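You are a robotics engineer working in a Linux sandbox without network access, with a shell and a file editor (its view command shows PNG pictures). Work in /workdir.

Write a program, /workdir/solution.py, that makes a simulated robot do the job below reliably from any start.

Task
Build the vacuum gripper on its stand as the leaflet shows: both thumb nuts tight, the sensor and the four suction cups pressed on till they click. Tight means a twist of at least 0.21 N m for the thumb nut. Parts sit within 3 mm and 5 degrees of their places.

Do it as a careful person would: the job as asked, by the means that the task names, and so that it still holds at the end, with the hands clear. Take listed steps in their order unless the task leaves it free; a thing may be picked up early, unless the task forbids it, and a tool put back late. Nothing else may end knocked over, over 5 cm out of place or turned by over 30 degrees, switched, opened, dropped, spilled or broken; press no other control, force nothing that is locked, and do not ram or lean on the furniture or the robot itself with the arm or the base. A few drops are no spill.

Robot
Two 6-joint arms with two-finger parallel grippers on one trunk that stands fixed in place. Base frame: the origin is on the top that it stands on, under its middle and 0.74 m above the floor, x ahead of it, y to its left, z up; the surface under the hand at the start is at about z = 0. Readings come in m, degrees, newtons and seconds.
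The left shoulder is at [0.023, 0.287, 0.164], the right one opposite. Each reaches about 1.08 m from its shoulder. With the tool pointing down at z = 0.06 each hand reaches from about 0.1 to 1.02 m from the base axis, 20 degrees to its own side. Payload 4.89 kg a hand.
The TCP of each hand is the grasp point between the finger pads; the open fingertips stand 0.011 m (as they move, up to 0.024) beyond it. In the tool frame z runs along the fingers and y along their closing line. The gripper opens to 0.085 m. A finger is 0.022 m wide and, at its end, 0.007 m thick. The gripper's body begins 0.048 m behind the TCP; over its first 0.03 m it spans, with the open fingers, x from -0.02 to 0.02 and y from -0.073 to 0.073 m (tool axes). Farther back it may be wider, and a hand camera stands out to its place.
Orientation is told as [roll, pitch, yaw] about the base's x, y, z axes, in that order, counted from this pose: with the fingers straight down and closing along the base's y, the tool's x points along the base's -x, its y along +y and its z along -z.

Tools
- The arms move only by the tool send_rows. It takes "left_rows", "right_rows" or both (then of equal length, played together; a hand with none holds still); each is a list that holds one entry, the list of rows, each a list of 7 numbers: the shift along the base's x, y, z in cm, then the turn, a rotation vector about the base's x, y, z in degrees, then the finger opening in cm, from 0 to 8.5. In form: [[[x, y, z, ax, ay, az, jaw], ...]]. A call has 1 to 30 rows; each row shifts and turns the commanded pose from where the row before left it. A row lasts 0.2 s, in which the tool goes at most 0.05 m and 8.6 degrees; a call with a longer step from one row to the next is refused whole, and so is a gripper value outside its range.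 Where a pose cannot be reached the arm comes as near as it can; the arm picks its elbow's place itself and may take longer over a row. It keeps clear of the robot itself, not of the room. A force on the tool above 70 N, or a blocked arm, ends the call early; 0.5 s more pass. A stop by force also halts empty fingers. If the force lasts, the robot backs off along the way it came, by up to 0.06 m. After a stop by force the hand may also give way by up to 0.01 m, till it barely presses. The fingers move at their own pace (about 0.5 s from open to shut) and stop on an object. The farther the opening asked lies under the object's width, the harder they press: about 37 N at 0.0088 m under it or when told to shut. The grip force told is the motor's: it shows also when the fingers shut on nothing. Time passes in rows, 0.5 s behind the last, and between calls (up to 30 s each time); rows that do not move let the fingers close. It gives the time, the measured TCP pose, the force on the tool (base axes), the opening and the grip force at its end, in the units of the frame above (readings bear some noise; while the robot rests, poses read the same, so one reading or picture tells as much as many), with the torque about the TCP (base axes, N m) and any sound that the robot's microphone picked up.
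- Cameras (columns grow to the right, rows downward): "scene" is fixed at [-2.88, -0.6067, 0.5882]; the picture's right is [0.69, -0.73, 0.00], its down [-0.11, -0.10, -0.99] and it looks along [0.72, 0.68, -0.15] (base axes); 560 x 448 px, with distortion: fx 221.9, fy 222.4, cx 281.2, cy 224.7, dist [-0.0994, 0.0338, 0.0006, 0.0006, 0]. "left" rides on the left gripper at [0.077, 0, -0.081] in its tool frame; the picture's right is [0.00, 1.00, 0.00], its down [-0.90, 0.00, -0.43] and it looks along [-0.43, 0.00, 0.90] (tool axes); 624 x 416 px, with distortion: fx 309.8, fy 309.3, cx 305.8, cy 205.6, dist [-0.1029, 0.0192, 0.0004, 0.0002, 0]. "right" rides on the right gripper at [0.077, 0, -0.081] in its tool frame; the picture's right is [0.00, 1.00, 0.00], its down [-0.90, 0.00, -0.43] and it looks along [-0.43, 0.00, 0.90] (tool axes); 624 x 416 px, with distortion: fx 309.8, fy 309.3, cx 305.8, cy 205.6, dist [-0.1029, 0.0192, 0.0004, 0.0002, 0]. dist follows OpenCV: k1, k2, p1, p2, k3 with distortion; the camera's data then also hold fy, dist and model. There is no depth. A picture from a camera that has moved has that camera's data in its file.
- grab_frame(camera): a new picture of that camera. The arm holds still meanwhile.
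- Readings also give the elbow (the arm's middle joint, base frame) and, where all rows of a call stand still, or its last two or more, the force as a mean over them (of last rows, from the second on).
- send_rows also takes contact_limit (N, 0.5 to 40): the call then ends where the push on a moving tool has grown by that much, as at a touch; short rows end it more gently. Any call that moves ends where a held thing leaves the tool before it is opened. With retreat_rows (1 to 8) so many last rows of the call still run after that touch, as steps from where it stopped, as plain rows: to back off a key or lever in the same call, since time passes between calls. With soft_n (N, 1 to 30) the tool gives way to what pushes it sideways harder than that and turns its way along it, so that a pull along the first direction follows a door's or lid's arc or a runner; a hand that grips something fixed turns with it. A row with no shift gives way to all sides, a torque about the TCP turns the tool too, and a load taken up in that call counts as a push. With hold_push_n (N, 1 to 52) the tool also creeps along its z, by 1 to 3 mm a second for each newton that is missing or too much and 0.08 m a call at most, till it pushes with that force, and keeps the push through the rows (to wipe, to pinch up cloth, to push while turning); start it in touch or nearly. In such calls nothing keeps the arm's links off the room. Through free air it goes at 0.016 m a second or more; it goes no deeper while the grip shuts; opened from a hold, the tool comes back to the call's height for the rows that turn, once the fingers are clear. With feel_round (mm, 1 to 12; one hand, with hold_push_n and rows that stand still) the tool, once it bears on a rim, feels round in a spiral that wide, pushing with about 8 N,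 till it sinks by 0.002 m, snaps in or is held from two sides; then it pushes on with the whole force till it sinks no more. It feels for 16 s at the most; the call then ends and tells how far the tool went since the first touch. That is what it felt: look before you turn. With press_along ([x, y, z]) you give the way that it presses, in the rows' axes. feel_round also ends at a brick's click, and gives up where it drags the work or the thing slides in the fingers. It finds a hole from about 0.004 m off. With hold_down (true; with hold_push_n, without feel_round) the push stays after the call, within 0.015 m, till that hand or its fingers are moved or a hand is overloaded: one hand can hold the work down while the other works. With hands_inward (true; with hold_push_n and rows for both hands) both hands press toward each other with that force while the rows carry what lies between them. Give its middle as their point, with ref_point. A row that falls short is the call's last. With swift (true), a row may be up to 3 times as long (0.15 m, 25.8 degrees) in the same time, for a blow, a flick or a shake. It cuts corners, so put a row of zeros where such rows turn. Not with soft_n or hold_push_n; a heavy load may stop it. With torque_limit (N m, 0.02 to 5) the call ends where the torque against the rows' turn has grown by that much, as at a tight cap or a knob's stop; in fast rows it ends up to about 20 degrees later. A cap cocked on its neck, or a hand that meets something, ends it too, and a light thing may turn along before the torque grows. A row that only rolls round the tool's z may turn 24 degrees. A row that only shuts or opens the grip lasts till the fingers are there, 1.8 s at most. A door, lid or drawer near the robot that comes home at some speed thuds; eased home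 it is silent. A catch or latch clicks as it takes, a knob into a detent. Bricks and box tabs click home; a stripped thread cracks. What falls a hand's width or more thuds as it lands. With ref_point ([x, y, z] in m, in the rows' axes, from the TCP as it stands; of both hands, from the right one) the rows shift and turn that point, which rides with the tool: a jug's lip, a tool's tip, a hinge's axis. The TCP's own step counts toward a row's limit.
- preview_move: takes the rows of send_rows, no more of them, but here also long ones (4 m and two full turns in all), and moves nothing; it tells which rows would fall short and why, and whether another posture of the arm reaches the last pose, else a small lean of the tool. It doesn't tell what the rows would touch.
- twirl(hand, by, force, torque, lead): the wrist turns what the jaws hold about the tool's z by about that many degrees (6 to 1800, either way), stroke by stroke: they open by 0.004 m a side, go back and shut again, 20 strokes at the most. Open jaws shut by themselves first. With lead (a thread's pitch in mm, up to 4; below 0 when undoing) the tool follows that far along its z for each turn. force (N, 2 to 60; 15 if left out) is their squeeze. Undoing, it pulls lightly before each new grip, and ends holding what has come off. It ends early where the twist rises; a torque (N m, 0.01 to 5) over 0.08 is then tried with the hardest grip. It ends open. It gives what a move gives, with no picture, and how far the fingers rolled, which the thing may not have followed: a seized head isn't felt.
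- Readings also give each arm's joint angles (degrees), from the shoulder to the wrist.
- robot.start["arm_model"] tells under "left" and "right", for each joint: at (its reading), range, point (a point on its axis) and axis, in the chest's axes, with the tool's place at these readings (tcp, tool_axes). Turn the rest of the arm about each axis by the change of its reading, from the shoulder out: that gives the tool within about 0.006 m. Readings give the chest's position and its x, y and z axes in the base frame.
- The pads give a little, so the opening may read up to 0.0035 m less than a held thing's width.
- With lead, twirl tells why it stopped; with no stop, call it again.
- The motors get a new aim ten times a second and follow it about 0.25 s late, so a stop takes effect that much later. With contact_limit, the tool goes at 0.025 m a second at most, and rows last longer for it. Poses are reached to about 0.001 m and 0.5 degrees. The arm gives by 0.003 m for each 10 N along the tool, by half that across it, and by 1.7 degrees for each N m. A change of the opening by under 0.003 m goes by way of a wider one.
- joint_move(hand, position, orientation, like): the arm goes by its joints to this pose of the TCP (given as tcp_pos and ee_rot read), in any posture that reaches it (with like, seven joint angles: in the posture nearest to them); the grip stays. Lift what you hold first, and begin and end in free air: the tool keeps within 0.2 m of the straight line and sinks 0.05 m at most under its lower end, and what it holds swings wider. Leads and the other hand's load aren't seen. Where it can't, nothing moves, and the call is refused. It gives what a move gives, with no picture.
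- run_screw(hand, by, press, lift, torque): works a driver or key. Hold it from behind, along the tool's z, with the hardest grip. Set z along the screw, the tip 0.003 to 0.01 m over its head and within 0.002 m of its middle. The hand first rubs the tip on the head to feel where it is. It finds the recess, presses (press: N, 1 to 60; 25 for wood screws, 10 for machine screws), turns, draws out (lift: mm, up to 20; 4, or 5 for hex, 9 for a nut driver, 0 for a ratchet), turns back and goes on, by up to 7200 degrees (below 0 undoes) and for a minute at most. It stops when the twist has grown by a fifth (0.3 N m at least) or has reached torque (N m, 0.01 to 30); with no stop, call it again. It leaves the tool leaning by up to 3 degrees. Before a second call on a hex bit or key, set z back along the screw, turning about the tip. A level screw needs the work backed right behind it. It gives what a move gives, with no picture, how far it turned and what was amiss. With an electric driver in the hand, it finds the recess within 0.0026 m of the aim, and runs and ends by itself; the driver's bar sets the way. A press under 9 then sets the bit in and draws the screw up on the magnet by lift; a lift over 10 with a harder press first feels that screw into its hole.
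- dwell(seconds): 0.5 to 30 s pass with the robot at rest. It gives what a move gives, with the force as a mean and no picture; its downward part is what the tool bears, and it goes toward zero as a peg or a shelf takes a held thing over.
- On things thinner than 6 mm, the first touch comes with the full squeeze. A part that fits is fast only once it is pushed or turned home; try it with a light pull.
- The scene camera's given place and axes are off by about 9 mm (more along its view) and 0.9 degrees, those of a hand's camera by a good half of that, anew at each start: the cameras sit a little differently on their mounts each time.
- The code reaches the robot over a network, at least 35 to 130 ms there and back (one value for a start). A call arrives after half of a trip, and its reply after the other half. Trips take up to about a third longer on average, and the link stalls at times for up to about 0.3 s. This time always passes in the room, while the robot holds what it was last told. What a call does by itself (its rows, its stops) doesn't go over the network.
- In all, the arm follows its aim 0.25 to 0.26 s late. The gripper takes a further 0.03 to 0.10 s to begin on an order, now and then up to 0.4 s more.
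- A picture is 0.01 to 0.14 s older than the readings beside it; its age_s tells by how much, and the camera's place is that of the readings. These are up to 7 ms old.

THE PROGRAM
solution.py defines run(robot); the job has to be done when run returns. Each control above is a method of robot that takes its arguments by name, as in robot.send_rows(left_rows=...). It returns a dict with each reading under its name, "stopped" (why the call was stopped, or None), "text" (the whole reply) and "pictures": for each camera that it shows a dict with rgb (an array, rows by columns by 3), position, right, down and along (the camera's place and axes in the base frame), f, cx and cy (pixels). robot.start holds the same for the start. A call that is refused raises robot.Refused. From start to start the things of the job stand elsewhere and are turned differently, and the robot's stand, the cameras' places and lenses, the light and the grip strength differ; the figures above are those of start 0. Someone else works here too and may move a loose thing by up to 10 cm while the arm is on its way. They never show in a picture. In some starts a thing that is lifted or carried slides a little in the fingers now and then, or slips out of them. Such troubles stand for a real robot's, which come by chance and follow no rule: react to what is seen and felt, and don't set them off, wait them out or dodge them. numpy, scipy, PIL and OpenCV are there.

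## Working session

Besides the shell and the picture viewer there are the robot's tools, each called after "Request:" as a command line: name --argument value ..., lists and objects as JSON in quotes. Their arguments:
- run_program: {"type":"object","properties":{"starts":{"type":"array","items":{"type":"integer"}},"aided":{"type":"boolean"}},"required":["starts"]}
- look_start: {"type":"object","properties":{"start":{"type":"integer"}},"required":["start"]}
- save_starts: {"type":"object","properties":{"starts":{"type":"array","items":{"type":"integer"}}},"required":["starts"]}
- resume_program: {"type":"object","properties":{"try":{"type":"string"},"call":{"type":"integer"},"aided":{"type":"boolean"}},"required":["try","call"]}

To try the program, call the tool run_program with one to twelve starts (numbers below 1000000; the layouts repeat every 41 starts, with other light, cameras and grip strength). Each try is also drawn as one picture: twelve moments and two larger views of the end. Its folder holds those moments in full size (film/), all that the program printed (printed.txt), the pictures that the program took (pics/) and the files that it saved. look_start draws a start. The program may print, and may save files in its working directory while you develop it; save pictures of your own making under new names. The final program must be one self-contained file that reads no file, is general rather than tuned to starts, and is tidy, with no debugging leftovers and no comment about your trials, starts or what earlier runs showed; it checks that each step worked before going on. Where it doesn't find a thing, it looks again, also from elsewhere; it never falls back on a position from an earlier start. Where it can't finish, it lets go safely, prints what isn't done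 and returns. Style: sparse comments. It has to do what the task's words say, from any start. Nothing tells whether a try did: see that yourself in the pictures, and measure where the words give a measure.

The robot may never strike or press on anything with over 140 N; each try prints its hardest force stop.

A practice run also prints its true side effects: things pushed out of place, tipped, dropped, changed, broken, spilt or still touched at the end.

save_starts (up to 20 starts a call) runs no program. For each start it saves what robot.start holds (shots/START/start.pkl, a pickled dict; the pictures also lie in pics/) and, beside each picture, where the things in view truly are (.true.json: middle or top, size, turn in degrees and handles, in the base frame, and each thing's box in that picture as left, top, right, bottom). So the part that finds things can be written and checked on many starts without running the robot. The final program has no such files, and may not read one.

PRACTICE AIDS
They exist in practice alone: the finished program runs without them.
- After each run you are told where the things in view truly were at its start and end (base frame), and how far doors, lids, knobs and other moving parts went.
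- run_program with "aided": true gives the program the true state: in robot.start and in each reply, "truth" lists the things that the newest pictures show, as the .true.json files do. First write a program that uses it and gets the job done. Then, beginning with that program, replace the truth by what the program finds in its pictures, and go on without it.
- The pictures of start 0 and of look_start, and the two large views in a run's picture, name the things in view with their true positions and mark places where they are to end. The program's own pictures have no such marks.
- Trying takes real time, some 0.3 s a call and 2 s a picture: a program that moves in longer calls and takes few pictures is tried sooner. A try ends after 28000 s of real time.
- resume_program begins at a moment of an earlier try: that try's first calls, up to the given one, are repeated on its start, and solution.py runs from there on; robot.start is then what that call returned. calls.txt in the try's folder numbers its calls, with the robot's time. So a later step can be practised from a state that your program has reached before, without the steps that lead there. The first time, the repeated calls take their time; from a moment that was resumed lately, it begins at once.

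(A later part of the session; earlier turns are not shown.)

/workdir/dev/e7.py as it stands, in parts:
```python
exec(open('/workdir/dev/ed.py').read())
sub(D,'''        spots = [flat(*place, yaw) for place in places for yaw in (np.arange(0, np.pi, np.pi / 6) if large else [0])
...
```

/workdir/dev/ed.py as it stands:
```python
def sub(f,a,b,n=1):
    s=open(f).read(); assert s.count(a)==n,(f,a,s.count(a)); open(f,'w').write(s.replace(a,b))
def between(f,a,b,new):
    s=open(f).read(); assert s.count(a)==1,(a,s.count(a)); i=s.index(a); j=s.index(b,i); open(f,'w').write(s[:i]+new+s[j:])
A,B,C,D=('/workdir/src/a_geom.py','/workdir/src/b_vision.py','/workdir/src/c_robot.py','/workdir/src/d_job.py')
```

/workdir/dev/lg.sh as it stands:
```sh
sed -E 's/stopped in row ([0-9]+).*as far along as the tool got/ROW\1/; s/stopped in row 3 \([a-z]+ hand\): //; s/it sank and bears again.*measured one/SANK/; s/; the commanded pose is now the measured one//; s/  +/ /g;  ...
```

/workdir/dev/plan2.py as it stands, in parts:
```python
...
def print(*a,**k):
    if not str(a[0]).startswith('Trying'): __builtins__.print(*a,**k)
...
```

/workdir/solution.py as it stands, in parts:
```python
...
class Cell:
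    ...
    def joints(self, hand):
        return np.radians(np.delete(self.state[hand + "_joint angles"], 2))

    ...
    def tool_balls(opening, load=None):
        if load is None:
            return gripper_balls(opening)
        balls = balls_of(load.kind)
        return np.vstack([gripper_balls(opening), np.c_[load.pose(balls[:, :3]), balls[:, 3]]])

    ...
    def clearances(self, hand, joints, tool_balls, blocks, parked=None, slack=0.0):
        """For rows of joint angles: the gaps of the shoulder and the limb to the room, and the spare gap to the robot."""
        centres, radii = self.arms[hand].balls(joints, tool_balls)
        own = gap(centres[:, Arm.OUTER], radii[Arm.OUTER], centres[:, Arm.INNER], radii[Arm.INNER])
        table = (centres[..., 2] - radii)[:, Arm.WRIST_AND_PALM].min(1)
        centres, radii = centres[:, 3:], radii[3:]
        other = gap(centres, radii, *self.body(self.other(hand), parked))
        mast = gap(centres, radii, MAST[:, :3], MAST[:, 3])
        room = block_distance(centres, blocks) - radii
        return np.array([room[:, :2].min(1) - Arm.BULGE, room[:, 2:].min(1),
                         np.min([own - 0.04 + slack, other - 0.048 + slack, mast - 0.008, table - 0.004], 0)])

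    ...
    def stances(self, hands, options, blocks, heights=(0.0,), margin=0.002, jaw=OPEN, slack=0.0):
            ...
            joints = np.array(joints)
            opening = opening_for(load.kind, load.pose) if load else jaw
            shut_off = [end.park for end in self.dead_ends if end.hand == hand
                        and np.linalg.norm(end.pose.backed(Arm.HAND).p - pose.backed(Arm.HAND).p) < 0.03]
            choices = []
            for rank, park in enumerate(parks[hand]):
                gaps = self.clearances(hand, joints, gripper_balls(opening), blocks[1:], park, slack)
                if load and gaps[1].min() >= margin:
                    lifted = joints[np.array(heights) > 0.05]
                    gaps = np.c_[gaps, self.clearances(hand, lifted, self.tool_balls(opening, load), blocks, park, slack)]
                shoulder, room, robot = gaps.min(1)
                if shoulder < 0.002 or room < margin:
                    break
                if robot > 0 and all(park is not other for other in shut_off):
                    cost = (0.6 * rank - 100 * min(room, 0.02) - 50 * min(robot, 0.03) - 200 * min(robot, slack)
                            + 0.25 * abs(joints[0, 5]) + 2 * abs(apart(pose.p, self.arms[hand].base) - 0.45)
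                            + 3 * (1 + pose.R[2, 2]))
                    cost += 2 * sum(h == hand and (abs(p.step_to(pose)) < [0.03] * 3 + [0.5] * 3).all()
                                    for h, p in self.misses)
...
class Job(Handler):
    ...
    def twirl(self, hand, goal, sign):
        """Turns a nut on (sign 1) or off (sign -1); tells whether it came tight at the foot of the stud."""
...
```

```bash
cd /workdir; for s in 30 71 112; do echo == $s; W=170 sh dev/lg.sh runs/040_start$s/log.txt | grep -v "over\|twirl\|grip \|snap" ; done | head -90; W=200 sh dev/lg.sh runs/040_start67/log.txt | sed -n 1,75p
```

```text
== 30
[0] STEP finding the stand and the parts 0.0 []
[73] STEP the frame 123.0 [('f', 30, -52), ('c', 18, -1), ('c', 41, 10), ('s', 22, 15), ('c', 5, -19), ('n', 4, 8), ('n', 13, -14), ('c', 36, -11)]
[81] picked nut left 0.0293 0.03 0
[87] put nut 0 0 [0.288 0.01 0. ] -0.1 ROW23
[99] picked frame right 0.0342 0.034 45
[105] put frame 0 45 [0.352 -0.406 0. ] -0.0 ROW23
[118] picked frame left 0.0341 0.034 0
[132] STEP thumb nut 1 241.4 [('c', 17, -2), ('c', 41, 10), ('s', 22, 15), ('c', 5, -19), ('n', 4, 8), ('c', 36, -11), ('n', 29, 1)]
[140] picked nut left 0.0292 0.03 0
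[157] STEP thumb nut 2 423.5 [('c', 18, -2), ('c', 41, 10), ('s', 22, 15), ('c', 5, -19), ('n', 4, 8), ('c', 36, -11)]
[165] picked nut left 0.03 0.029 33
[171] put nut 0 33 [0.192 0.074 0. ] 0.3 ROW23
[181] picked nut left 0.0289 0.029 0
[200] STEP the sensor 646.4 [('c', 18, -2), ('c', 41, 10), ('s', 22, 15), ('c', 5, -19), ('c', 36, -11)]
[206] frame [-0. -0.0006 0. 0. 0. -0.002 ] 0.8189148169227851
[214] picked sensor left 0.0246 0.025 0
[230] STEP suction cup 1 685.9 [('c', 18, -2), ('c', 41, 10), ('c', 5, -19), ('c', 36, -11)]
[238] picked cup left 0.0451 0.045 0
[253] STEP suction cup 2 715.5 [('c', 41, 10), ('c', 5, -19), ('c', 36, -11)]
[261] picked cup left 0.0452 0.045 0
[276] STEP suction cup 3 746.8 [('c', 5, -19), ('c', 36, -11)]
[284] picked cup left 0.0446 0.045 0
[295] STEP suction cup 4 773.2 [('c', 5, -19)]
[303] picked cup left 0.0452 0.046 0
[307] TIGHT True left [0.1519 -0.3057 0.1034] -11 -135.0
[317] STEP the last look 802.6 []
[320] final [('frame', 0.7, 0.73), ('nut', 0.3, 1.0), ('nut', 0.2, 1.0), ('sensor', 0.5, 0.89), ('cup', 0.7, 0.95), ('cup', 0.4, 0.89), ('cup', 0.9, 0.93), ('cup', 0.5, 0
== 71
[0] STEP finding the stand and the parts 0.0 []
[73] STEP the frame 125.5 [('f', 30, -52), ('c', 18, -1), ('c', 41, 10), ('s', 22, 15), ('c', 5, -19), ('n', 4, 8), ('n', 13, -14), ('c', 36, -11)]
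[81] picked nut left 0.029 0.03 0
[87] put nut 0 0 [0.32 -0.246 0. ] 0.1 ROW24
[100] picked frame right 0.034 0.034 45
[106] put frame 0 45 [0.352 -0.406 0. ] 0.2 ROW23
[118] picked frame left 0.0341 0.034 0
[131] STEP thumb nut 1 248.8 [('c', 18, -1), ('c', 41, 10), ('s', 22, 15), ('c', 5, -19), ('n', 4, 8), ('c', 36, -11), ('n', 32, -25)]
[139] picked nut left 0.0298 0.029 0
[158] STEP thumb nut 2 438.4 [('c', 18, -1), ('c', 41, 10), ('s', 22, 15), ('c', 5, -19), ('n', 4, 8), ('c', 36, -11)]
[166] picked nut left 0.0299 0.029 33
[172] put nut 0 33 [0.192 0.074 0. ] 0.0 ROW23
[182] picked nut left 0.0298 0.029 0
[201] STEP the sensor 661.8 [('c', 18, -1), ('c', 41, 10), ('s', 22, 15), ('c', 5, -19), ('c', 36, -11)]
[208] frame [0.0002 -0.0004 0. 0. 0. 0.0024] 0.8316532258064516
[216] picked sensor left 0.0249 0.025 0
[229] STEP suction cup 1 703.5 [('c', 18, -1), ('c', 41, 10), ('c', 5, -19), ('c', 36, -11)]
[237] picked cup left 0.0451 0.045 0
[250] STEP suction cup 2 731.1 [('c', 41, 10), ('c', 5, -19), ('c', 36, -11)]
[258] picked cup left 0.0451 0.045 0
[273] STEP suction cup 3 763.1 [('c', 5, -19), ('c', 36, -11)]
[281] picked cup left 0.0444 0.045 0
[297] STEP suction cup 4 795.3 [('c', 5, -19)]
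[305] picked cup left 0.0452 0.046 0
[309] TIGHT True left [0.1527 -0.305 0.1023] -10 -135.0
[320] STEP the last look 827.1 []
[323] final [('frame', 0.4, 0.75), ('nut', 0.3, 1.0), ('nut', 0.1, 1.0), ('sensor', 0.3, 0.96), ('cup', 0.8, 0.92), ('cup', 0.1, 0.77), ('cup', 1.0, 0.96), ('cup', 0.4, 0
== 112
[0] STEP finding the stand and the parts 0.0 []
[73] STEP the frame 123.0 [('f', 30, -52), ('c', 18, -1), ('c', 41, 10), ('s', 22, 15), ('c', 5, -19), ('n', 4, 8), ('n', 13, -14), ('c', 36, -11)]
[81] picked nut left 0.0292 0.03 0
[87] put nut 0 0 [0.288 0.01 0. ] -0.1 ROW23
[99] picked frame right 0.0342 0.034 45
[105] put frame 0 45 [0.352 -0.406 0. ] -0.1 ROW23
[117] picked frame left 0.034 0.034 0
[120] miss [-158.1 -26. -0. 0. 0.2 -21.5] [0.0485 -0.8438 0.3719] [-88.3, -12.0, 0.0, 97.0, 85.0, 89.8, 0.1] [61.8, 61.4, 0.0, 25.5, 87.2, 90.0, -41.3] [0.5, 0.2, 0.2] ['
[136] STEP thumb nut 1 259.1 [('c', 17, -2), ('c', 41, 10), ('s', 22, 15), ('c', 5, -19), ('n', 4, 8), ('c', 36, -11), ('n', 29, 1)]
[144] picked nut left 0.0287 0.03 0
[158] STEP thumb nut 2 443.5 [('c', 17, -2), ('c', 41, 10), ('s', 22, 15), ('c', 5, -19), ('n', 4, 8), ('c', 36, -11)]
[166] picked nut left 0.0303 0.029 33
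[172] put nut 0 33 [0.192 0.074 0. ] 0.1 ROW24
[182] picked nut left 0.0294 0.029 0
[201] STEP the sensor 665.4 [('c', 17, -2), ('c', 41, 10), ('s', 22, 15), ('c', 5, -19), ('c', 36, -11)]
[208] frame [0. -0.0004 0. 0. 0. -0.0022] 0.887207077202999
[216] picked sensor left 0.0251 0.025 0
[227] STEP suction cup 1 703.1 [('c', 17, -2), ('c', 41, 10), ('c', 5, -19), ('c', 36, -11)]
[235] picked cup left 0.045 0.045 0
[245] STEP suction cup 2 727.0 [('c', 41, 10), ('c', 5, -19), ('c', 36, -11)]
[253] picked cup left 0.0454 0.045 0
[264] STEP suction cup 3 753.1 [('c', 5, -19), ('c', 36, -11)]
[272] picked cup left 0.0443 0.045 0
[286] STEP suction cup 4 782.0 [('c', 5, -19)]
[294] picked cup left 0.0455 0.046 0
[298] TIGHT True left [0.1519 -0.3047 0.1029] -10 -135.0
[309] STEP the last look 813.0 []
[312] final [('frame', 0.3, 0.73), ('nut', 0.4, 0.96), ('nut', 0.1, 1.0), ('sensor', 0.4, 0.74), ('cup', 0.9, 0.92), ('cup', 0.0, 0.79), ('cup', 1.1, 0.96), ('cup', 0.1, 
[0] STEP finding the stand and the parts 0.0 []
[59] STEP the frame 95.5 [('f', 40, 37), ('c', 16, -5), ('c', 30, -32), ('c', 42, -35), ('s', 22, -30), ('n', 23, -23), ('c', 38, -10), ('n', 17, -38)]
[68] picked cup right 0.0444 0.046 0
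[74] put cup 0 0 [0.448 -0.118 0. ] -0.0 ROW24
[85] picked frame left 0.0338 0.034 0
[91] grip frame 0.0 0.72
[99] over [-1.3 0.7 0.1 -0.1 -0. 0.1] [1.0, -0.4, -5.7] ROW3 ['']
[101] STEP thumb nut 1 179.1 [('c', 16, -5), ('c', 30, -32), ('c', 42, -35), ('s', 22, -30), ('n', 23, -23), ('n', 17, -38), ('c', 45, -12)]
[110] picked nut left 0.0296 0.029 0
[116] grip nut 0.0 0.72
[123] over [-0.3 0.3 7.6 0. 0.3 -0.2] [-0.8, 0.8, 0.4] ROW7 ['']
[124] over [-0.4 -0. 7.2 0.3 -0. -0.1] [-0.8, 0.0, 0.0] SANK ['']
[125] twirl None 1010.0 0.0444
[125] over [0.2 -2.3 4.4 -0.3 -0.2 -109.4] [-0.1, -0.6, -1.1] None ['']
[126] twirl None 1080.0 0.0444
[126] over [0.7 -2.3 1.6 -0.6 0.1 -109.4] [0.7, -0.3, -0.3] None ['']
[127] twirl None 259.0 0.0444
[127] over [0.7 -2. -0.1 -1. 0.7 -52.5] [0.1, -0.7, 0.9] None ['']
[128] twirl None 781.0 0.0437
[128] over [-1. -1.9 0.2 -1. 0.5 -119.1] [0.5, 0.3, 0.1] None ['']
[129] twirl None -1031.0 0.0445
[129] over [0.1 -2.1 6.4 0. -0.4 -168.2] [0.1, -0.9, 0.2] None ['']
[130] twirl None -900.0 0.0445
[130] over [-0.2 -1.7 9.5 1.2 0.1 -168.5] [0.6, -0.1, -0.2] None ['']
[131] twirl it has come off its thread and is still held -900.0 0.0286
[132] TROUBLE the nut did not come tight on the frame
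[141] put nut 0 0 [0.416 -0.022 0. ] 4.4 ROW21
[153] picked nut right 0.0292 0.03 0
[159] grip nut 0.0 0.84
[161] over [-0.5 0.6 7.8 -0.1 0. 0.2] [0.4, -0.6, 0.8] ROW5 ['']
[162] over [-0.5 0.5 7.5 0.3 -0.3 -0.8] [-0.2, -0.3, 0.4] SANK ['']
[163] twirl None 1100.0 0.0447
[163] over [-0.3 -1.8 3.5 -0.9 -1. 158.8] [-0.7, -0.2, 0.0] None ['']
[164] twirl None 1080.0 0.0447
[164] over [0. -2.6 -0.8 0.3 -0.5 158.9] [0.5, -0.1, -0.2] None ['']
[165] twirl the twist at the wrist rose to the torque asked for 2.0 0.0447
[165] over [0. -2.2 -1.7 -0.6 0.2 -24.5] [0.0, 0.4, 0.4] the twist at the wrist rose to the torque asked for ['']
[167] STEP thumb nut 2 896.8 [('c', 16, -5), ('c', 30, -33), ('c', 42, -35), ('s', 22, -30), ('n', 17, -38), ('c', 45, -12)]
[173] measure nut [0.1829 -0.365 0. ] [0.187 -0.3666 0. ] 0.49 False
[173] TROUBLE the nut does not lie as it did
[194] examine nut [0.1829 -0.365 0.0095] 4 [0.1689 -0.3776 0.0148] 90 17 17 0.85 True
[194] flat [0.1718 -0.377 0.0095] 0 0.91
[194] truth [([0.171, -0.377, 0.01], 0, -120.0)]
[200] TIGHT True right [0.1862 -0.3733 0.0282] 0 -55.0
[205] picked nut right 0.0288 0.03 45
[211] put nut 0 45 [0.352 -0.406 0. ] 0.0 ROW24
[221] picked nut right 0.0294 0.029 0
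[227] grip nut 0.0 0.84
[234] over [-0.1 0.8 8.2 -0.4 0.1 0. ] [0.1, -0.1, -0.9] ROW4 ['']
[235] over [-0.4 0.7 6.8 0.6 -0.1 -0.5] [0.6, 0.2, -0.1] SANK ['']
[236] twirl None 1090.0 0.0446
[236] over [-0.2 -0.9 2.9 -0.7 -0.1 168.5] [1.0, 0.2, -0.1] None ['']
[237] twirl None 1080.0 0.0446
[237] over [0. -0.7 -0.3 0.7 0.8 168.8] [1.3, 0.2, 0.6] None ['']
[238] twirl the twist at the wrist rose to the torque asked for 2.0 0.0452
[238] over [0.1 -0.2 0. -1.5 0.3 -23.3] [0.2, -0.3, 0.2] the twist at the wrist rose to the torque asked for ['']
[240] STEP the sensor 1227.8 [('c', 16, -5), ('c', 30, -33), ('c', 42, -35), ('s', 22, -31), ('c', 45, -12)]
[246] frame [-0.0009 0.0012 0. 0. 0. 0.002 ] 0.861328125
[257] picked sensor left 0.025 0.025 0
[263] grip sensor 0.0 0.34
[270] ! snap ROW18
[270] over [-0.2 -0.3 0.2 -0.1 -0.1 0. ] [-0.3, -0.9, -0.9] ROW18 ['snap']
[272] STEP suction cup 1 1287.8 [('c', 16, -5), ('c', 30, -32), ('c', 42, -35), ('c', 45, -12)]
[282] picked cup right 0.0448 0.046 0
[288] grip cup 0.0 0.93
[292] over [2.1 -0.4 8.8 0.3 -0.1 -0.1] [-0.2, 1.1, -0.1] ROW12 ['']
[293] ! snap SANK
[293] over [-0.5 0.1 -0.4 0.5 -0.3 0. ] [0.4, 1.1, 0.6] SANK ['snap']
[295] STEP suction cup 2 1330.4 [('c', 16, -5), ('c', 30, -32), ('c', 42, -35)]
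[304] picked cup left 0.0445 0.046 0
[310] grip cup 0.0 0.9
[313] ! snap ROW17
[313] over [-0.5 -0.4 0.2 0.2 0. 0.1] [1.1, 0.1, 0.9] ROW17 ['snap']
[315] STEP suction cup 3 1366.3 [('c', 30, -32), ('c', 42, -35)]
[324] picked cup right 0.0447 0.046 0
```

```bash
cd /workdir; cat > dev/x_tw.py <<'E'
def run(robot):
    for i in range(4):
        r = robot.twirl(hand='left', by=1440, force=15, lead=1.25, torque=0.3)
        print(r['stopped'], '|', [l for l in r['text'].split('\n') if not l.startswith(('right_', 'chest', 'left_el', 'left_jo'))])
        if r['stopped']: break
E
cp dev/x_tw.py solution.py; sed -n 122,133p runs/040_start67/calls.txt
```

```text
122 205.9 s send_rows
123 207.8 s send_rows
124 213.2 s send_rows
125 273.9 s twirl
126 341.2 s twirl
127 402.1 s twirl
128 472.6 s twirl
129 545.8 s twirl
130 617.1 s twirl
131 686.3 s twirl
132 687.1 s send_rows
133 688.1 s send_rows
```

Request:
resume_program --try "040_start67" --call 126

```text
start 67: the program ran to its end; ended at 401 s after 1 calls; force stops 0; side effects: none; picture: runs/041_start67/film.png
truly, at the start (base frame, m): gripper frame middle [0.398, 0.377, 0.017], turned 79.0 degrees; carton sensor middle [0.218, -0.309, 0.019], turned -63.0 degrees; suction cup middle [0.382, -0.1, 0.021], turned 146.0 degrees; suction cup middle [0.42, -0.357, 0.021], turned 161.0 degrees; suction cup middle [0.299, -0.32, 0.021], turned -119.0 degrees; leaflet middle [0.631, 0.004, 0.133], turned -79.0 degrees; parts bin middle [0.675, -0.46, 0.038], turned -92.0 degrees; parts bin middle [0.675, -0.6, 0.038], turned -87.0 degrees; sensor rest middle [0.4, -0.26, 0.007], turned -90.0 degrees
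truly, at the end (base frame, m): gripper frame middle [0.295, 0.001, 0.063], turned -90.0 degrees; carton sensor middle [0.218, -0.309, 0.019], turned -63.0 degrees; suction cup middle [0.447, -0.117, 0.021], turned 157.0 degrees; suction cup middle [0.42, -0.357, 0.021], turned 161.0 degrees; suction cup middle [0.299, -0.32, 0.021], turned -119.0 degrees; sensor rest middle [0.4, -0.26, 0.007], turned -90.0 degrees; leaflet middle [0.631, 0.004, 0.133], turned -79.0 degrees
the twist at the wrist rose to the torque asked for | ['time_s: 401.3', 'left_tcp_pos: [0.2951, -0.0499, 0.092]', 'left_ee_rot: [0.0, 0.2, -82.0]', 'left_wrist_force: [0.6, -0.7, 0.1]', 'left_mean force: [0.0, 0.0, 0.13]', 'left_moment: [0.02, 0.0, 0.0]', 'left_gripper_width: 0.0444', 'left_finger_force: 0.0', 'fingers rolled: 376.0', 'strokes: 9', 'stopped: the twist at the wrist rose to the torque asked for']
```

```bash
cd /workdir; cat dev/final.py; python3 dev/final.py; wc -l solution.py; grep -n "LOG\|CHECKPOINT\|truth\|open(" solution.py
```

```text
import glob,re,ast,collections
parts=[open(f).read().strip('\n') for f in sorted(glob.glob('/workdir/src/*.py'))]
s='\n\n\n'.join(parts)+'\n'
s=''.join(l for l in s.splitlines(True) if not re.match(r'\s*(LOG|CHECKPOINT)\(',l))
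open('/workdir/solution.py','w').write(s)
tree=ast.parse(s)
used=collections.Counter([n.id for n in ast.walk(tree) if isinstance(n,ast.Name) and isinstance(n.ctx,ast.Load)]+[n.attr for n in ast.walk(tree) if isinstance(n,ast.Attribute) and isinstance(n.ctx,ast.Load)])
defs=[n.name for n in ast.walk(tree) if isinstance(n,(ast.FunctionDef,ast.ClassDef))]+[(a.asname or a.name) for n in ast.walk(tree) if isinstance(n,(ast.Import,ast.ImportFrom)) for a in n.names]+[n.id for n in ast.walk(tree) if isinstance(n,ast.Name) and isinstance(n.ctx,ast.Store)]+[n.attr for n in ast.walk(tree) if isinstance(n,ast.Attribute) and isinstance(n.ctx,ast.Store)]
print('unused',sorted({d for d in defs if not used[d] and not d.startswith('_')}))
for f in ast.walk(tree):
    if isinstance(f,ast.FunctionDef):
        ld={n.id for n in ast.walk(f) if isinstance(n,ast.Name) and isinstance(n.ctx,ast.Load)}
        st={n.id for n in ast.walk(f) if isinstance(n,ast.Name) and isinstance(n.ctx,ast.Store)}|{a.arg for a in f.args.args}
        if st-ld-{'_'}: print('local unused',f.name,st-ld-{'_'})
print('long',[(i+1,len(l)) for i,l in enumerate(s.splitlines()) if len(l)>120], 'lines',s.count('\n'))
unused ['run']
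long [(931, 122), (1107, 122)] lines 1798
1798 solution.py
```

```bash
cd /workdir; python3 - <<'E'
exec(open('dev/ed.py').read())
sub(C,'"""For rows of joint angles: the gaps of the shoulder and the limb to the room, and the spare gap to the robot."""','"""For rows of joint angles: the gaps of shoulder and limb to the room, and the spare gap to the robot."""')
sub(C,'''                    lifted = joints[np.array(heights) > 0.05]
                    gaps = np.c_[gaps, self.clearances(hand, lifted, self.tool_balls(opening, load), blocks, park, slack)]
''','''                    lifted, laden = joints[np.array(heights) > 0.05], self.tool_balls(opening, load)
                    gaps = np.c_[gaps, self.clearances(hand, lifted, laden, blocks, park, slack)]
''')
E
python3 dev/final.py; timeout 100 python3 dev/plan.py 30; cp -r src bak/src_042; cp solution.py bak/sol_042.py
```

```text
unused ['run']
long [] lines 1798
30 ok picks 11 tight 2 rows 1110 cpu 25 ['right 5 views']
```

Request:
run_program --starts '[32,33,34,35,36,37,38,39,40,65,108,153]'

```text
start 32: the program ran to its end; ended at 782 s after 289 calls; force stops 0; side effects: none; picture: runs/042_start32/film.png
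truly, at the start (base frame, m): gripper frame middle [0.368, 0.48, 0.017], turned -148.0 degrees; thumb nut middle [0.076, -0.257, 0.01], turned 31.0 degrees; thumb nut middle [0.141, -0.018, 0.01], turned -36.0 degrees; carton sensor middle [0.316, -0.126, 0.019], turned -36.0 degrees; suction cup middle [0.209, -0.001, 0.021], turned -31.0 degrees; suction cup middle [0.487, 0.111, 0.021], turned 94.0 degrees; suction cup middle [0.368, -0.281, 0.021], turned 26.0 degrees; suction cup middle [0.429, 0.197, 0.021], turned -177.0 degrees; leaflet middle [0.644, 0.095, 0.133], turned -90.0 degrees; sensor rest middle [0.4, -0.16, 0.007], turned -90.0 degrees; parts bin middle [0.675, -0.36, 0.038], turned -92.0 degrees
truly, at the end (base frame, m): gripper frame middle [0.294, 0.101, 0.063], turned 90.0 degrees; thumb nut middle [0.295, 0.15, 0.071], turned -42.0 degrees; thumb nut middle [0.295, 0.05, 0.071], turned -92.0 degrees; carton sensor middle [0.294, 0.101, 0.081], turned -6.0 degrees; suction cup middle [0.242, -0.004, 0.089], turned -60.0 degrees; suction cup middle [0.346, 0.206, 0.089], turned 93.0 degrees; suction cup middle [0.242, 0.206, 0.089], turned 77.0 degrees; suction cup middle [0.346, -0.004, 0.089], turned 150.0 degrees; leaflet middle [0.644, 0.095, 0.133], turned -90.0 degrees; sensor rest middle [0.4, -0.16, 0.007], turned -90.0 degrees
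The vacuum gripper is built.

start 33: the program ran to its end; ended at 1588 s after 687 calls; force stops 0; side effects: none; picture: runs/042_start33/film.png
truly, at the start (base frame, m): gripper frame middle [0.085, 0.212, 0.017], turned 167.0 degrees; thumb nut middle [0.283, -0.288, 0.01], turned -54.0 degrees; thumb nut middle [0.253, -0.227, 0.01], turned 173.0 degrees; carton sensor middle [0.114, -0.153, 0.019], turned -63.0 degrees; suction cup middle [0.009, -0.114, 0.021], turned -32.0 degrees; suction cup middle [0.31, -0.135, 0.021], turned -175.0 degrees; suction cup middle [0.09, -0.066, 0.021], turned 1.0 degrees; suction cup middle [0.297, -0.386, 0.021], turned 99.0 degrees; leaflet middle [0.513, -0.044, 0.133], turned -84.0 degrees; parts bin middle [0.625, -0.46, 0.038], turned -92.0 degrees; sensor rest middle [0.35, -0.26, 0.007], turned -90.0 degrees; parts bin middle [0.625, -0.6, 0.038], turned -87.0 degrees
truly, at the end (base frame, m): gripper frame middle [0.246, 0.001, 0.063], turned -90.0 degrees; thumb nut middle [0.245, 0.05, 0.071], turned 20.0 degrees; thumb nut middle [0.245, -0.05, 0.071], turned 110.0 degrees; carton sensor middle [0.246, 0.001, 0.081], turned -47.0 degrees; suction cup middle [0.193, 0.106, 0.089], turned -106.0 degrees; suction cup middle [0.298, -0.104, 0.089], turned 159.0 degrees; suction cup middle [0.194, -0.104, 0.089], turned -112.0 degrees; suction cup middle [0.297, 0.106, 0.089], turned 145.0 degrees; leaflet middle [0.513, -0.044, 0.133], turned -84.0 degrees; sensor rest middle [0.35, -0.26, 0.007], turned -90.0 degrees
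Trying again: the nut slipped out of the fingers.
Trying again: the nut slipped out of the fingers.
Trying again: the cup slipped out of the fingers.
Trying again: the cup slipped out of the fingers.
Trying again: the cup slipped out of the fingers.
Trying again: the cup slipped out of the fingers.
Trying again: the cup slipped out of the fingers.
The vacuum gripper is built.

start 34: the program ran to its end; ended at 1070 s after 438 calls; force stops 0; side effects: none; picture: runs/042_start34/film.png
truly, at the start (base frame, m): gripper frame middle [0.337, 0.487, 0.017], turned 74.0 degrees; thumb nut middle [0.423, -0.223, 0.01], turned 64.0 degrees; carton sensor middle [0.399, 0.094, 0.019], turned 62.0 degrees; suction cup middle [0.493, -0.093, 0.021], turned -106.0 degrees; leaflet middle [0.613, 0.223, 0.133], turned -95.0 degrees; sensor rest middle [0.4, -0.11, 0.007], turned -90.0 degrees; parts bin middle [0.675, -0.31, 0.038], turned -92.0 degrees
truly, at the end (base frame, m): gripper frame middle [0.295, 0.151, 0.063], turned -90.0 degrees; thumb nut middle [0.295, 0.1, 0.071], turned -150.0 degrees; thumb nut middle [0.295, 0.2, 0.071], turned 110.0 degrees; carton sensor middle [0.295, 0.151, 0.081], turned 2.0 degrees; suction cup middle [0.347, 0.045, 0.089], turned -170.0 degrees; suction cup middle [0.243, 0.046, 0.089], turned -76.0 degrees; suction cup middle [0.348, 0.255, 0.089], turned -175.0 degrees; suction cup middle [0.244, 0.256, 0.089], turned -7.0 degrees; leaflet middle [0.613, 0.223, 0.133], turned -95.0 degrees; sensor rest middle [0.4, -0.11, 0.007], turned -90.0 degrees
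Trying again: the cup slipped out of the fingers.
Trying again: the nut slipped out of the fingers.
Trying again: the cup slipped out of the fingers.
The vacuum gripper is built.

start 35: the program ran to its end; ended at 1051 s after 417 calls; force stops 0; side effects: none; picture: runs/042_start35/film.png
truly, at the start (base frame, m): gripper frame middle [0.281, 0.349, 0.017], turned 136.0 degrees; thumb nut middle [0.36, -0.451, 0.01], turned -129.0 degrees; thumb nut middle [0.204, -0.285, 0.01], turned -131.0 degrees; carton sensor middle [0.269, -0.39, 0.019], turned -171.0 degrees; suction cup middle [0.242, -0.155, 0.021], turned -55.0 degrees; suction cup middle [0.428, 0.059, 0.021], turned 131.0 degrees; suction cup middle [0.416, -0.028, 0.021], turned 5.0 degrees; leaflet middle [0.643, -0.021, 0.133], turned -89.0 degrees; sensor rest middle [0.4, -0.26, 0.007], turned -90.0 degrees; parts bin middle [0.675, -0.46, 0.038], turned -92.0 degrees
truly, at the end (base frame, m): gripper frame middle [0.296, 0.001, 0.063], turned 90.0 degrees; thumb nut middle [0.295, -0.05, 0.071], turned -37.0 degrees; thumb nut middle [0.295, 0.05, 0.071], turned 9.0 degrees; carton sensor middle [0.296, 0.001, 0.081], turned -171.0 degrees; suction cup middle [0.244, -0.104, 0.089], turned -44.0 degrees; suction cup middle [0.244, 0.106, 0.089], turned -24.0 degrees; suction cup middle [0.348, 0.106, 0.089], turned 132.0 degrees; suction cup middle [0.348, -0.104, 0.089], turned -4.0 degrees; leaflet middle [0.643, -0.021, 0.133], turned -89.0 degrees; sensor rest middle [0.4, -0.26, 0.007], turned -90.0 degrees
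Trying again: the frame slipped out of the fingers.
Trying again: the frame slipped out of the fingers.
Trying again: the nut slipped out of the fingers.
The vacuum gripper is built.

start 36: the program ran to its end; ended at 915 s after 347 calls; force stops 0; side effects: none; picture: runs/042_start36/film.png
truly, at the start (base frame, m): gripper frame middle [0.268, 0.308, 0.017], turned 33.0 degrees; thumb nut middle [0.261, -0.111, 0.01], turned 110.0 degrees; thumb nut middle [0.271, -0.261, 0.01], turned -53.0 degrees; carton sensor middle [-0.015, -0.195, 0.019], turned -40.0 degrees; suction cup middle [0.417, -0.107, 0.021], turned -56.0 degrees; suction cup middle [0.364, 0.112, 0.021], turned 180.0 degrees; suction cup middle [0.244, -0.322, 0.021], turned -86.0 degrees; leaflet middle [0.612, 0.067, 0.133], turned -88.0 degrees; sensor rest middle [0.35, -0.21, 0.007], turned -90.0 degrees
truly, at the end (base frame, m): gripper frame middle [0.245, 0.051, 0.063], turned 90.0 degrees; thumb nut middle [0.245, 0.0, 0.071], turned 79.0 degrees; thumb nut middle [0.245, 0.1, 0.071], turned 24.0 degrees; carton sensor middle [0.245, 0.051, 0.081], turned 38.0 degrees; suction cup middle [0.193, 0.156, 0.089], turned 135.0 degrees; suction cup middle [0.193, -0.054, 0.089], turned -41.0 degrees; suction cup middle [0.297, -0.054, 0.089], turned 165.0 degrees; suction cup middle [0.297, 0.156, 0.089], turned -57.0 degrees; sensor rest middle [0.35, -0.21, 0.007], turned -90.0 degrees; leaflet middle [0.612, 0.067, 0.133], turned -88.0 degrees; parts bin middle [0.625, -0.55, 0.038], turned -87.0 degrees
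Trying again: the fingers did not close on the nut.
Trying again: the sensor has shifted in the fingers.
The vacuum gripper is built.

start 37: the program ran to its end; ended at 830 s after 329 calls; force stops 0; side effects: none; picture: runs/042_start37/film.png
truly, at the start (base frame, m): gripper frame middle [0.258, 0.338, 0.017], turned 67.0 degrees; thumb nut middle [0.29, -0.224, 0.01], turned 149.0 degrees; thumb nut middle [0.46, -0.092, 0.01], turned 133.0 degrees; carton sensor middle [0.292, -0.032, 0.019], turned -69.0 degrees; suction cup middle [0.304, -0.334, 0.021], turned -4.0 degrees; suction cup middle [0.43, -0.262, 0.021], turned -116.0 degrees; suction cup middle [0.16, 0.058, 0.021], turned 107.0 degrees; suction cup middle [0.455, 0.047, 0.021], turned 93.0 degrees; leaflet middle [0.646, 0.208, 0.133], turned -88.0 degrees; sensor rest middle [0.4, -0.16, 0.007], turned -90.0 degrees; parts bin middle [0.675, -0.36, 0.038], turned -92.0 degrees
truly, at the end (base frame, m): gripper frame middle [0.296, 0.101, 0.063], turned 90.0 degrees; thumb nut middle [0.295, 0.15, 0.071], turned -173.0 degrees; thumb nut middle [0.295, 0.05, 0.071], turned 172.0 degrees; carton sensor middle [0.296, 0.101, 0.081], turned -63.0 degrees; suction cup middle [0.243, 0.206, 0.089], turned 87.0 degrees; suction cup middle [0.348, -0.004, 0.089], turned -100.0 degrees; suction cup middle [0.244, -0.004, 0.089], turned 78.0 degrees; suction cup middle [0.347, 0.206, 0.089], turned 108.0 degrees; leaflet middle [0.646, 0.208, 0.133], turned -88.0 degrees; sensor rest middle [0.4, -0.16, 0.007], turned -90.0 degrees
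Trying again: the nut does not lie as it did.
Trying again: the nut does not lie as it did.
The vacuum gripper is built.

start 38: the program ran to its end; ended at 881 s after 340 calls; force stops 0; side effects: none; picture: runs/042_start38/film.png
truly, at the start (base frame, m): gripper frame middle [0.36, 0.263, 0.017], turned 16.0 degrees; thumb nut middle [0.264, -0.134, 0.01], turned -14.0 degrees; thumb nut middle [0.331, -0.323, 0.01], turned -108.0 degrees; suction cup middle [0.455, -0.125, 0.021], turned 40.0 degrees; suction cup middle [0.193, -0.156, 0.021], turned 28.0 degrees; suction cup middle [0.459, 0.045, 0.021], turned -30.0 degrees; suction cup middle [0.181, -0.356, 0.021], turned -20.0 degrees; leaflet middle [0.621, 0.025, 0.133], turned -86.0 degrees; sensor rest middle [0.4, -0.26, 0.007], turned -90.0 degrees; parts bin middle [0.675, -0.46, 0.038], turned -92.0 degrees
truly, at the end (base frame, m): gripper frame middle [0.294, -0.001, 0.063], turned -90.0 degrees; thumb nut middle [0.295, -0.05, 0.071], turned 35.0 degrees; thumb nut middle [0.295, 0.05, 0.071], turned -28.0 degrees; carton sensor middle [0.294, -0.001, 0.081], turned 161.0 degrees; suction cup middle [0.347, 0.104, 0.089], turned 69.0 degrees; suction cup middle [0.243, 0.104, 0.089], turned 65.0 degrees; suction cup middle [0.346, -0.106, 0.089], turned -75.0 degrees; suction cup middle [0.242, -0.106, 0.089], turned -78.0 degrees; leaflet middle [0.621, 0.025, 0.133], turned -86.0 degrees; sensor rest middle [0.4, -0.26, 0.007], turned -90.0 degrees
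Trying again: the fingers did not close on the nut.
Trying again: the nut does not lie as it did.
The vacuum gripper is built.

start 39: the program ran to its end; ended at 847 s after 335 calls; force stops 0; side effects: none; picture: runs/042_start39/film.png
truly, at the start (base frame, m): gripper frame middle [0.288, 0.329, 0.017], turned -73.0 degrees; thumb nut middle [0.552, -0.289, 0.01], turned -76.0 degrees; carton sensor middle [0.088, -0.009, 0.019], turned -51.0 degrees; suction cup middle [0.233, -0.378, 0.021], turned 50.0 degrees; suction cup middle [0.395, -0.143, 0.021], turned -58.0 degrees; suction cup middle [0.249, -0.517, 0.021], turned -143.0 degrees; leaflet middle [0.631, 0.136, 0.133], turned -94.0 degrees; parts bin middle [0.675, -0.46, 0.038], turned -92.0 degrees; sensor rest middle [0.4, -0.26, 0.007], turned -90.0 degrees; parts bin middle [0.675, -0.6, 0.038], turned -87.0 degrees
truly, at the end (base frame, m): gripper frame middle [0.296, 0.001, 0.063], turned -90.0 degrees; thumb nut middle [0.295, 0.05, 0.071], turned 109.0 degrees; thumb nut middle [0.295, -0.05, 0.071], turned -3.0 degrees; carton sensor middle [0.296, 0.001, 0.081], turned -96.0 degrees; suction cup middle [0.348, 0.106, 0.089], turned -48.0 degrees; suction cup middle [0.244, -0.104, 0.089], turned 95.0 degrees; suction cup middle [0.348, -0.104, 0.089], turned -51.0 degrees; suction cup middle [0.244, 0.106, 0.089], turned -87.0 degrees; leaflet middle [0.631, 0.136, 0.133], turned -94.0 degrees; sensor rest middle [0.4, -0.26, 0.007], turned -90.0 degrees
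Trying again: the nut does not lie as it did.
The vacuum gripper is built.

start 40: the program ran to its end; ended at 1227 s after 552 calls; force stops 0; side effects: none; picture: runs/042_start40/film.png
truly, at the start (base frame, m): gripper frame middle [0.254, 0.311, 0.017], turned -126.0 degrees; thumb nut middle [0.335, -0.118, 0.01], turned 132.0 degrees; carton sensor middle [0.422, -0.332, 0.019], turned 75.0 degrees; suction cup middle [0.381, -0.036, 0.021], turned 25.0 degrees; suction cup middle [0.385, 0.068, 0.021], turned 11.0 degrees; leaflet middle [0.577, 0.12, 0.133], turned -98.0 degrees; sensor rest middle [0.35, -0.21, 0.007], turned -90.0 degrees
truly, at the end (base frame, m): gripper frame middle [0.245, 0.051, 0.063], turned -90.0 degrees; thumb nut middle [0.245, 0.0, 0.071], turned 125.0 degrees; thumb nut middle [0.245, 0.1, 0.071], turned 52.0 degrees; carton sensor middle [0.245, 0.051, 0.081], turned -154.0 degrees; suction cup middle [0.193, -0.054, 0.089], turned -21.0 degrees; suction cup middle [0.297, 0.156, 0.089], turned -65.0 degrees; suction cup middle [0.297, -0.054, 0.089], turned -3.0 degrees; suction cup middle [0.193, 0.156, 0.089], turned -146.0 degrees; leaflet middle [0.577, 0.12, 0.133], turned -98.0 degrees; sensor rest middle [0.35, -0.21, 0.007], turned -90.0 degrees
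Trying again: the nut slipped out of the fingers.
Trying again: the nut slipped out of the fingers.
Trying again: the nut slipped out of the fingers.
Trying again: the sensor slipped out of the fingers.
Trying again: the sensor slipped out of the fingers.
Trying again: the sensor slipped out of the fingers.
The vacuum gripper is built.

start 65: the program ran to its end; ended at 789 s after 287 calls; force stops 0; side effects: none; picture: runs/042_start65/film.png
truly, at the start (base frame, m): gripper frame middle [0.333, 0.227, 0.017], turned 172.0 degrees; thumb nut middle [0.029, -0.187, 0.01], turned -162.0 degrees; carton sensor middle [0.467, -0.332, 0.019], turned -138.0 degrees; suction cup middle [0.391, 0.052, 0.021], turned -107.0 degrees; suction cup middle [0.128, 0.011, 0.021], turned -26.0 degrees; suction cup middle [0.479, 0.004, 0.021], turned -14.0 degrees; leaflet middle [0.647, 0.02, 0.133], turned -96.0 degrees; parts bin middle [0.675, -0.36, 0.038], turned -92.0 degrees; sensor rest middle [0.4, -0.16, 0.007], turned -90.0 degrees; parts bin middle [0.675, -0.5, 0.038], turned -87.0 degrees
truly, at the end (base frame, m): gripper frame middle [0.295, 0.099, 0.063], turned 90.0 degrees; thumb nut middle [0.295, 0.15, 0.071], turned 154.0 degrees; thumb nut middle [0.295, 0.05, 0.071], turned 75.0 degrees; carton sensor middle [0.295, 0.099, 0.081], turned -79.0 degrees; suction cup middle [0.243, -0.006, 0.089], turned -110.0 degrees; suction cup middle [0.244, 0.204, 0.089], turned 3.0 degrees; suction cup middle [0.347, -0.006, 0.089], turned 32.0 degrees; suction cup middle [0.348, 0.204, 0.089], turned 0.0 degrees; leaflet middle [0.647, 0.02, 0.133], turned -96.0 degrees; sensor rest middle [0.4, -0.16, 0.007], turned -90.0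 degrees
The vacuum gripper is built.

start 108: the program ran to its end; ended at 875 s after 338 calls; force stops 0; side effects: none; picture: runs/042_start108/film.png
truly, at the start (base frame, m): gripper frame middle [0.398, 0.377, 0.017], turned 79.0 degrees; thumb nut middle [0.171, -0.377, 0.01], turned -120.0 degrees; thumb nut middle [0.231, -0.228, 0.01], turned 140.0 degrees; carton sensor middle [0.218, -0.309, 0.019], turned -63.0 degrees; suction cup middle [0.382, -0.1, 0.021], turned 146.0 degrees; suction cup middle [0.42, -0.357, 0.021], turned 161.0 degrees; suction cup middle [0.299, -0.32, 0.021], turned -119.0 degrees; parts bin middle [0.675, -0.46, 0.038], turned -92.0 degrees; leaflet middle [0.631, 0.004, 0.133], turned -79.0 degrees; parts bin middle [0.675, -0.6, 0.038], turned -87.0 degrees; sensor rest middle [0.4, -0.26, 0.007], turned -90.0 degrees
truly, at the end (base frame, m): gripper frame middle [0.295, 0.001, 0.063], turned -90.0 degrees; thumb nut middle [0.295, 0.05, 0.071], turned -130.0 degrees; thumb nut middle [0.295, -0.05, 0.071], turned 82.0 degrees; carton sensor middle [0.295, 0.001, 0.081], turned -32.0 degrees; suction cup middle [0.347, -0.104, 0.089], turned -88.0 degrees; suction cup middle [0.347, 0.106, 0.089], turned 155.0 degrees; suction cup middle [0.243, -0.104, 0.089], turned -120.0 degrees; suction cup middle [0.243, 0.106, 0.089], turned -30.0 degrees; leaflet middle [0.631, 0.004, 0.133], turned -79.0 degrees; sensor rest middle [0.4, -0.26, 0.007], turned -90.0 degrees
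Trying again: the nut slipped out of the fingers.
Trying again: the cup does not lie as it did.
The vacuum gripper is built.

start 153: the program ran to its end; ended at 1074 s after 465 calls; force stops 0; side effects: none; picture: runs/042_start153/film.png
truly, at the start (base frame, m): gripper frame middle [0.299, -0.522, 0.017], turned -106.0 degrees; thumb nut middle [0.132, -0.139, 0.01], turned 88.0 degrees; thumb nut middle [0.042, 0.084, 0.01], turned -91.0 degrees; carton sensor middle [0.22, 0.154, 0.019], turned -179.0 degrees; suction cup middle [0.407, 0.105, 0.021], turned 31.0 degrees; suction cup middle [0.359, -0.108, 0.021], turned -25.0 degrees; suction cup middle [0.177, -0.015, 0.021], turned -34.0 degrees; suction cup middle [0.052, -0.191, 0.021], turned 140.0 degrees
truly, at the end (base frame, m): gripper frame middle [0.205, -0.201, 0.063], turned 90.0 degrees; thumb nut middle [0.205, -0.15, 0.071], turned 125.0 degrees; thumb nut middle [0.205, -0.25, 0.071], turned -13.0 degrees; carton sensor middle [0.205, -0.201, 0.081], turned 152.0 degrees; suction cup middle [0.153, -0.095, 0.089], turned 0.0 degrees; suction cup middle [0.256, -0.306, 0.089], turned -41.0 degrees; suction cup middle [0.257, -0.096, 0.089], turned -49.0 degrees; suction cup middle [0.152, -0.305, 0.089], turned 132.0 degrees; leaflet middle [-0.141, -0.301, 0.133], turned 90.0 degrees; sensor rest middle [0.1, 0.06, 0.007], turned 90.0 degrees
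Trying again: the nut slipped out of the fingers.
Trying again: the nut slipped out of the fingers.
The vacuum gripper is built.
```

View /workdir/runs/042_start33/film.png

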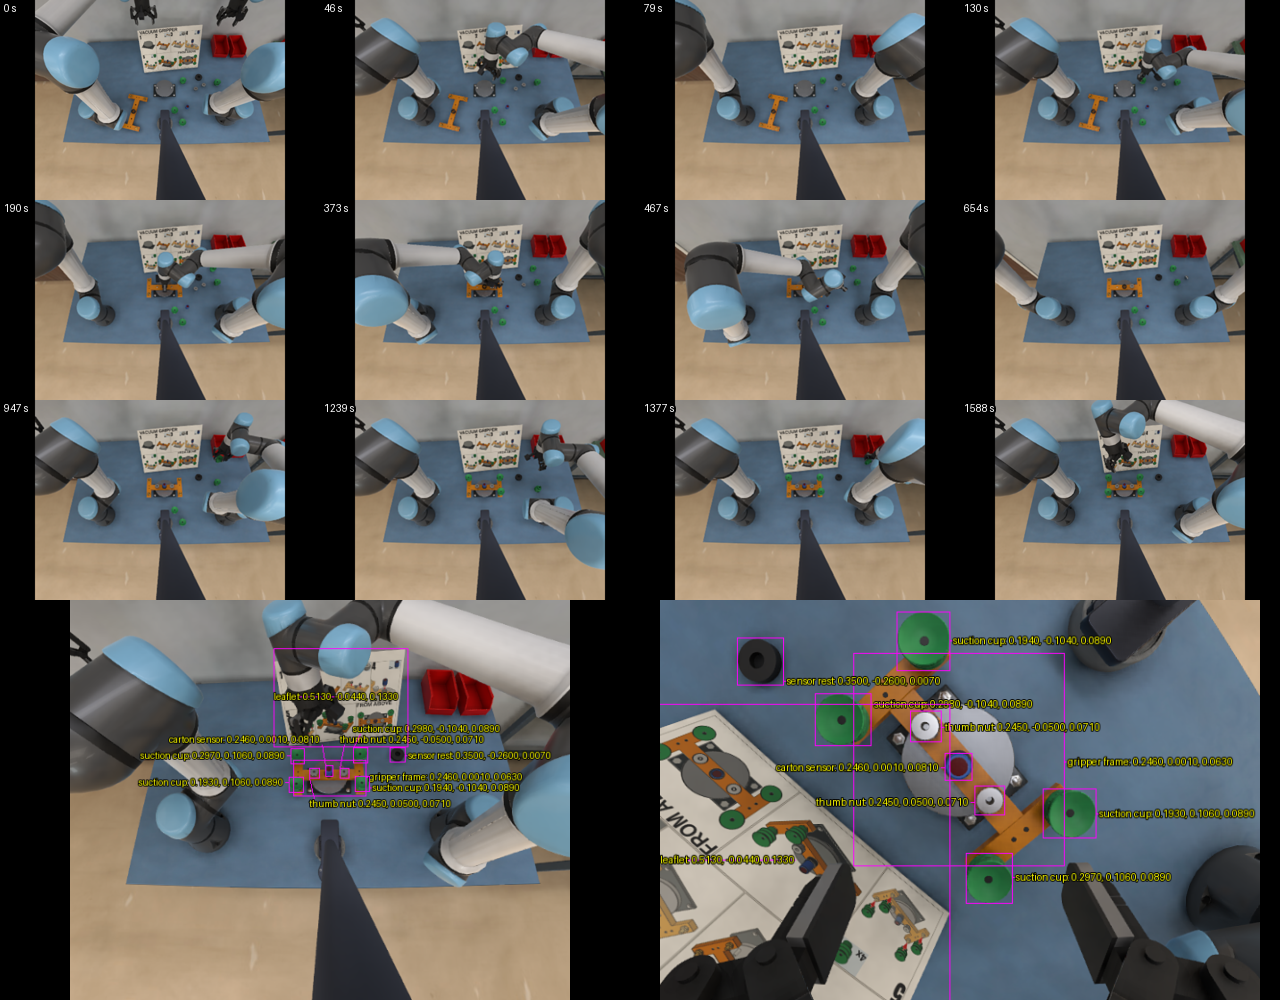

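```bash
cd /workdir; python3 - <<'E'
import cv2,numpy as np
ims=[]
for s in (32,33,34,35,36,37,38,39,40,65,108,153):
    import glob
    fs=sorted(glob.glob(f'runs/042_start{s}/pics/*.png'),key=lambda p:int(p.split('/')[-1].split('_')[0]))
    im=cv2.resize(cv2.imread(fs[-1]),(468,312)); cv2.putText(im,str(s),(5,25),0,0.8,(0,255,255),2); ims.append(im)
cv2.imwrite('pics/m.png',np.vstack([np.hstack(ims[i:i+3]) for i in range(0,12,3)]))
E
```

```text
(no output)
```

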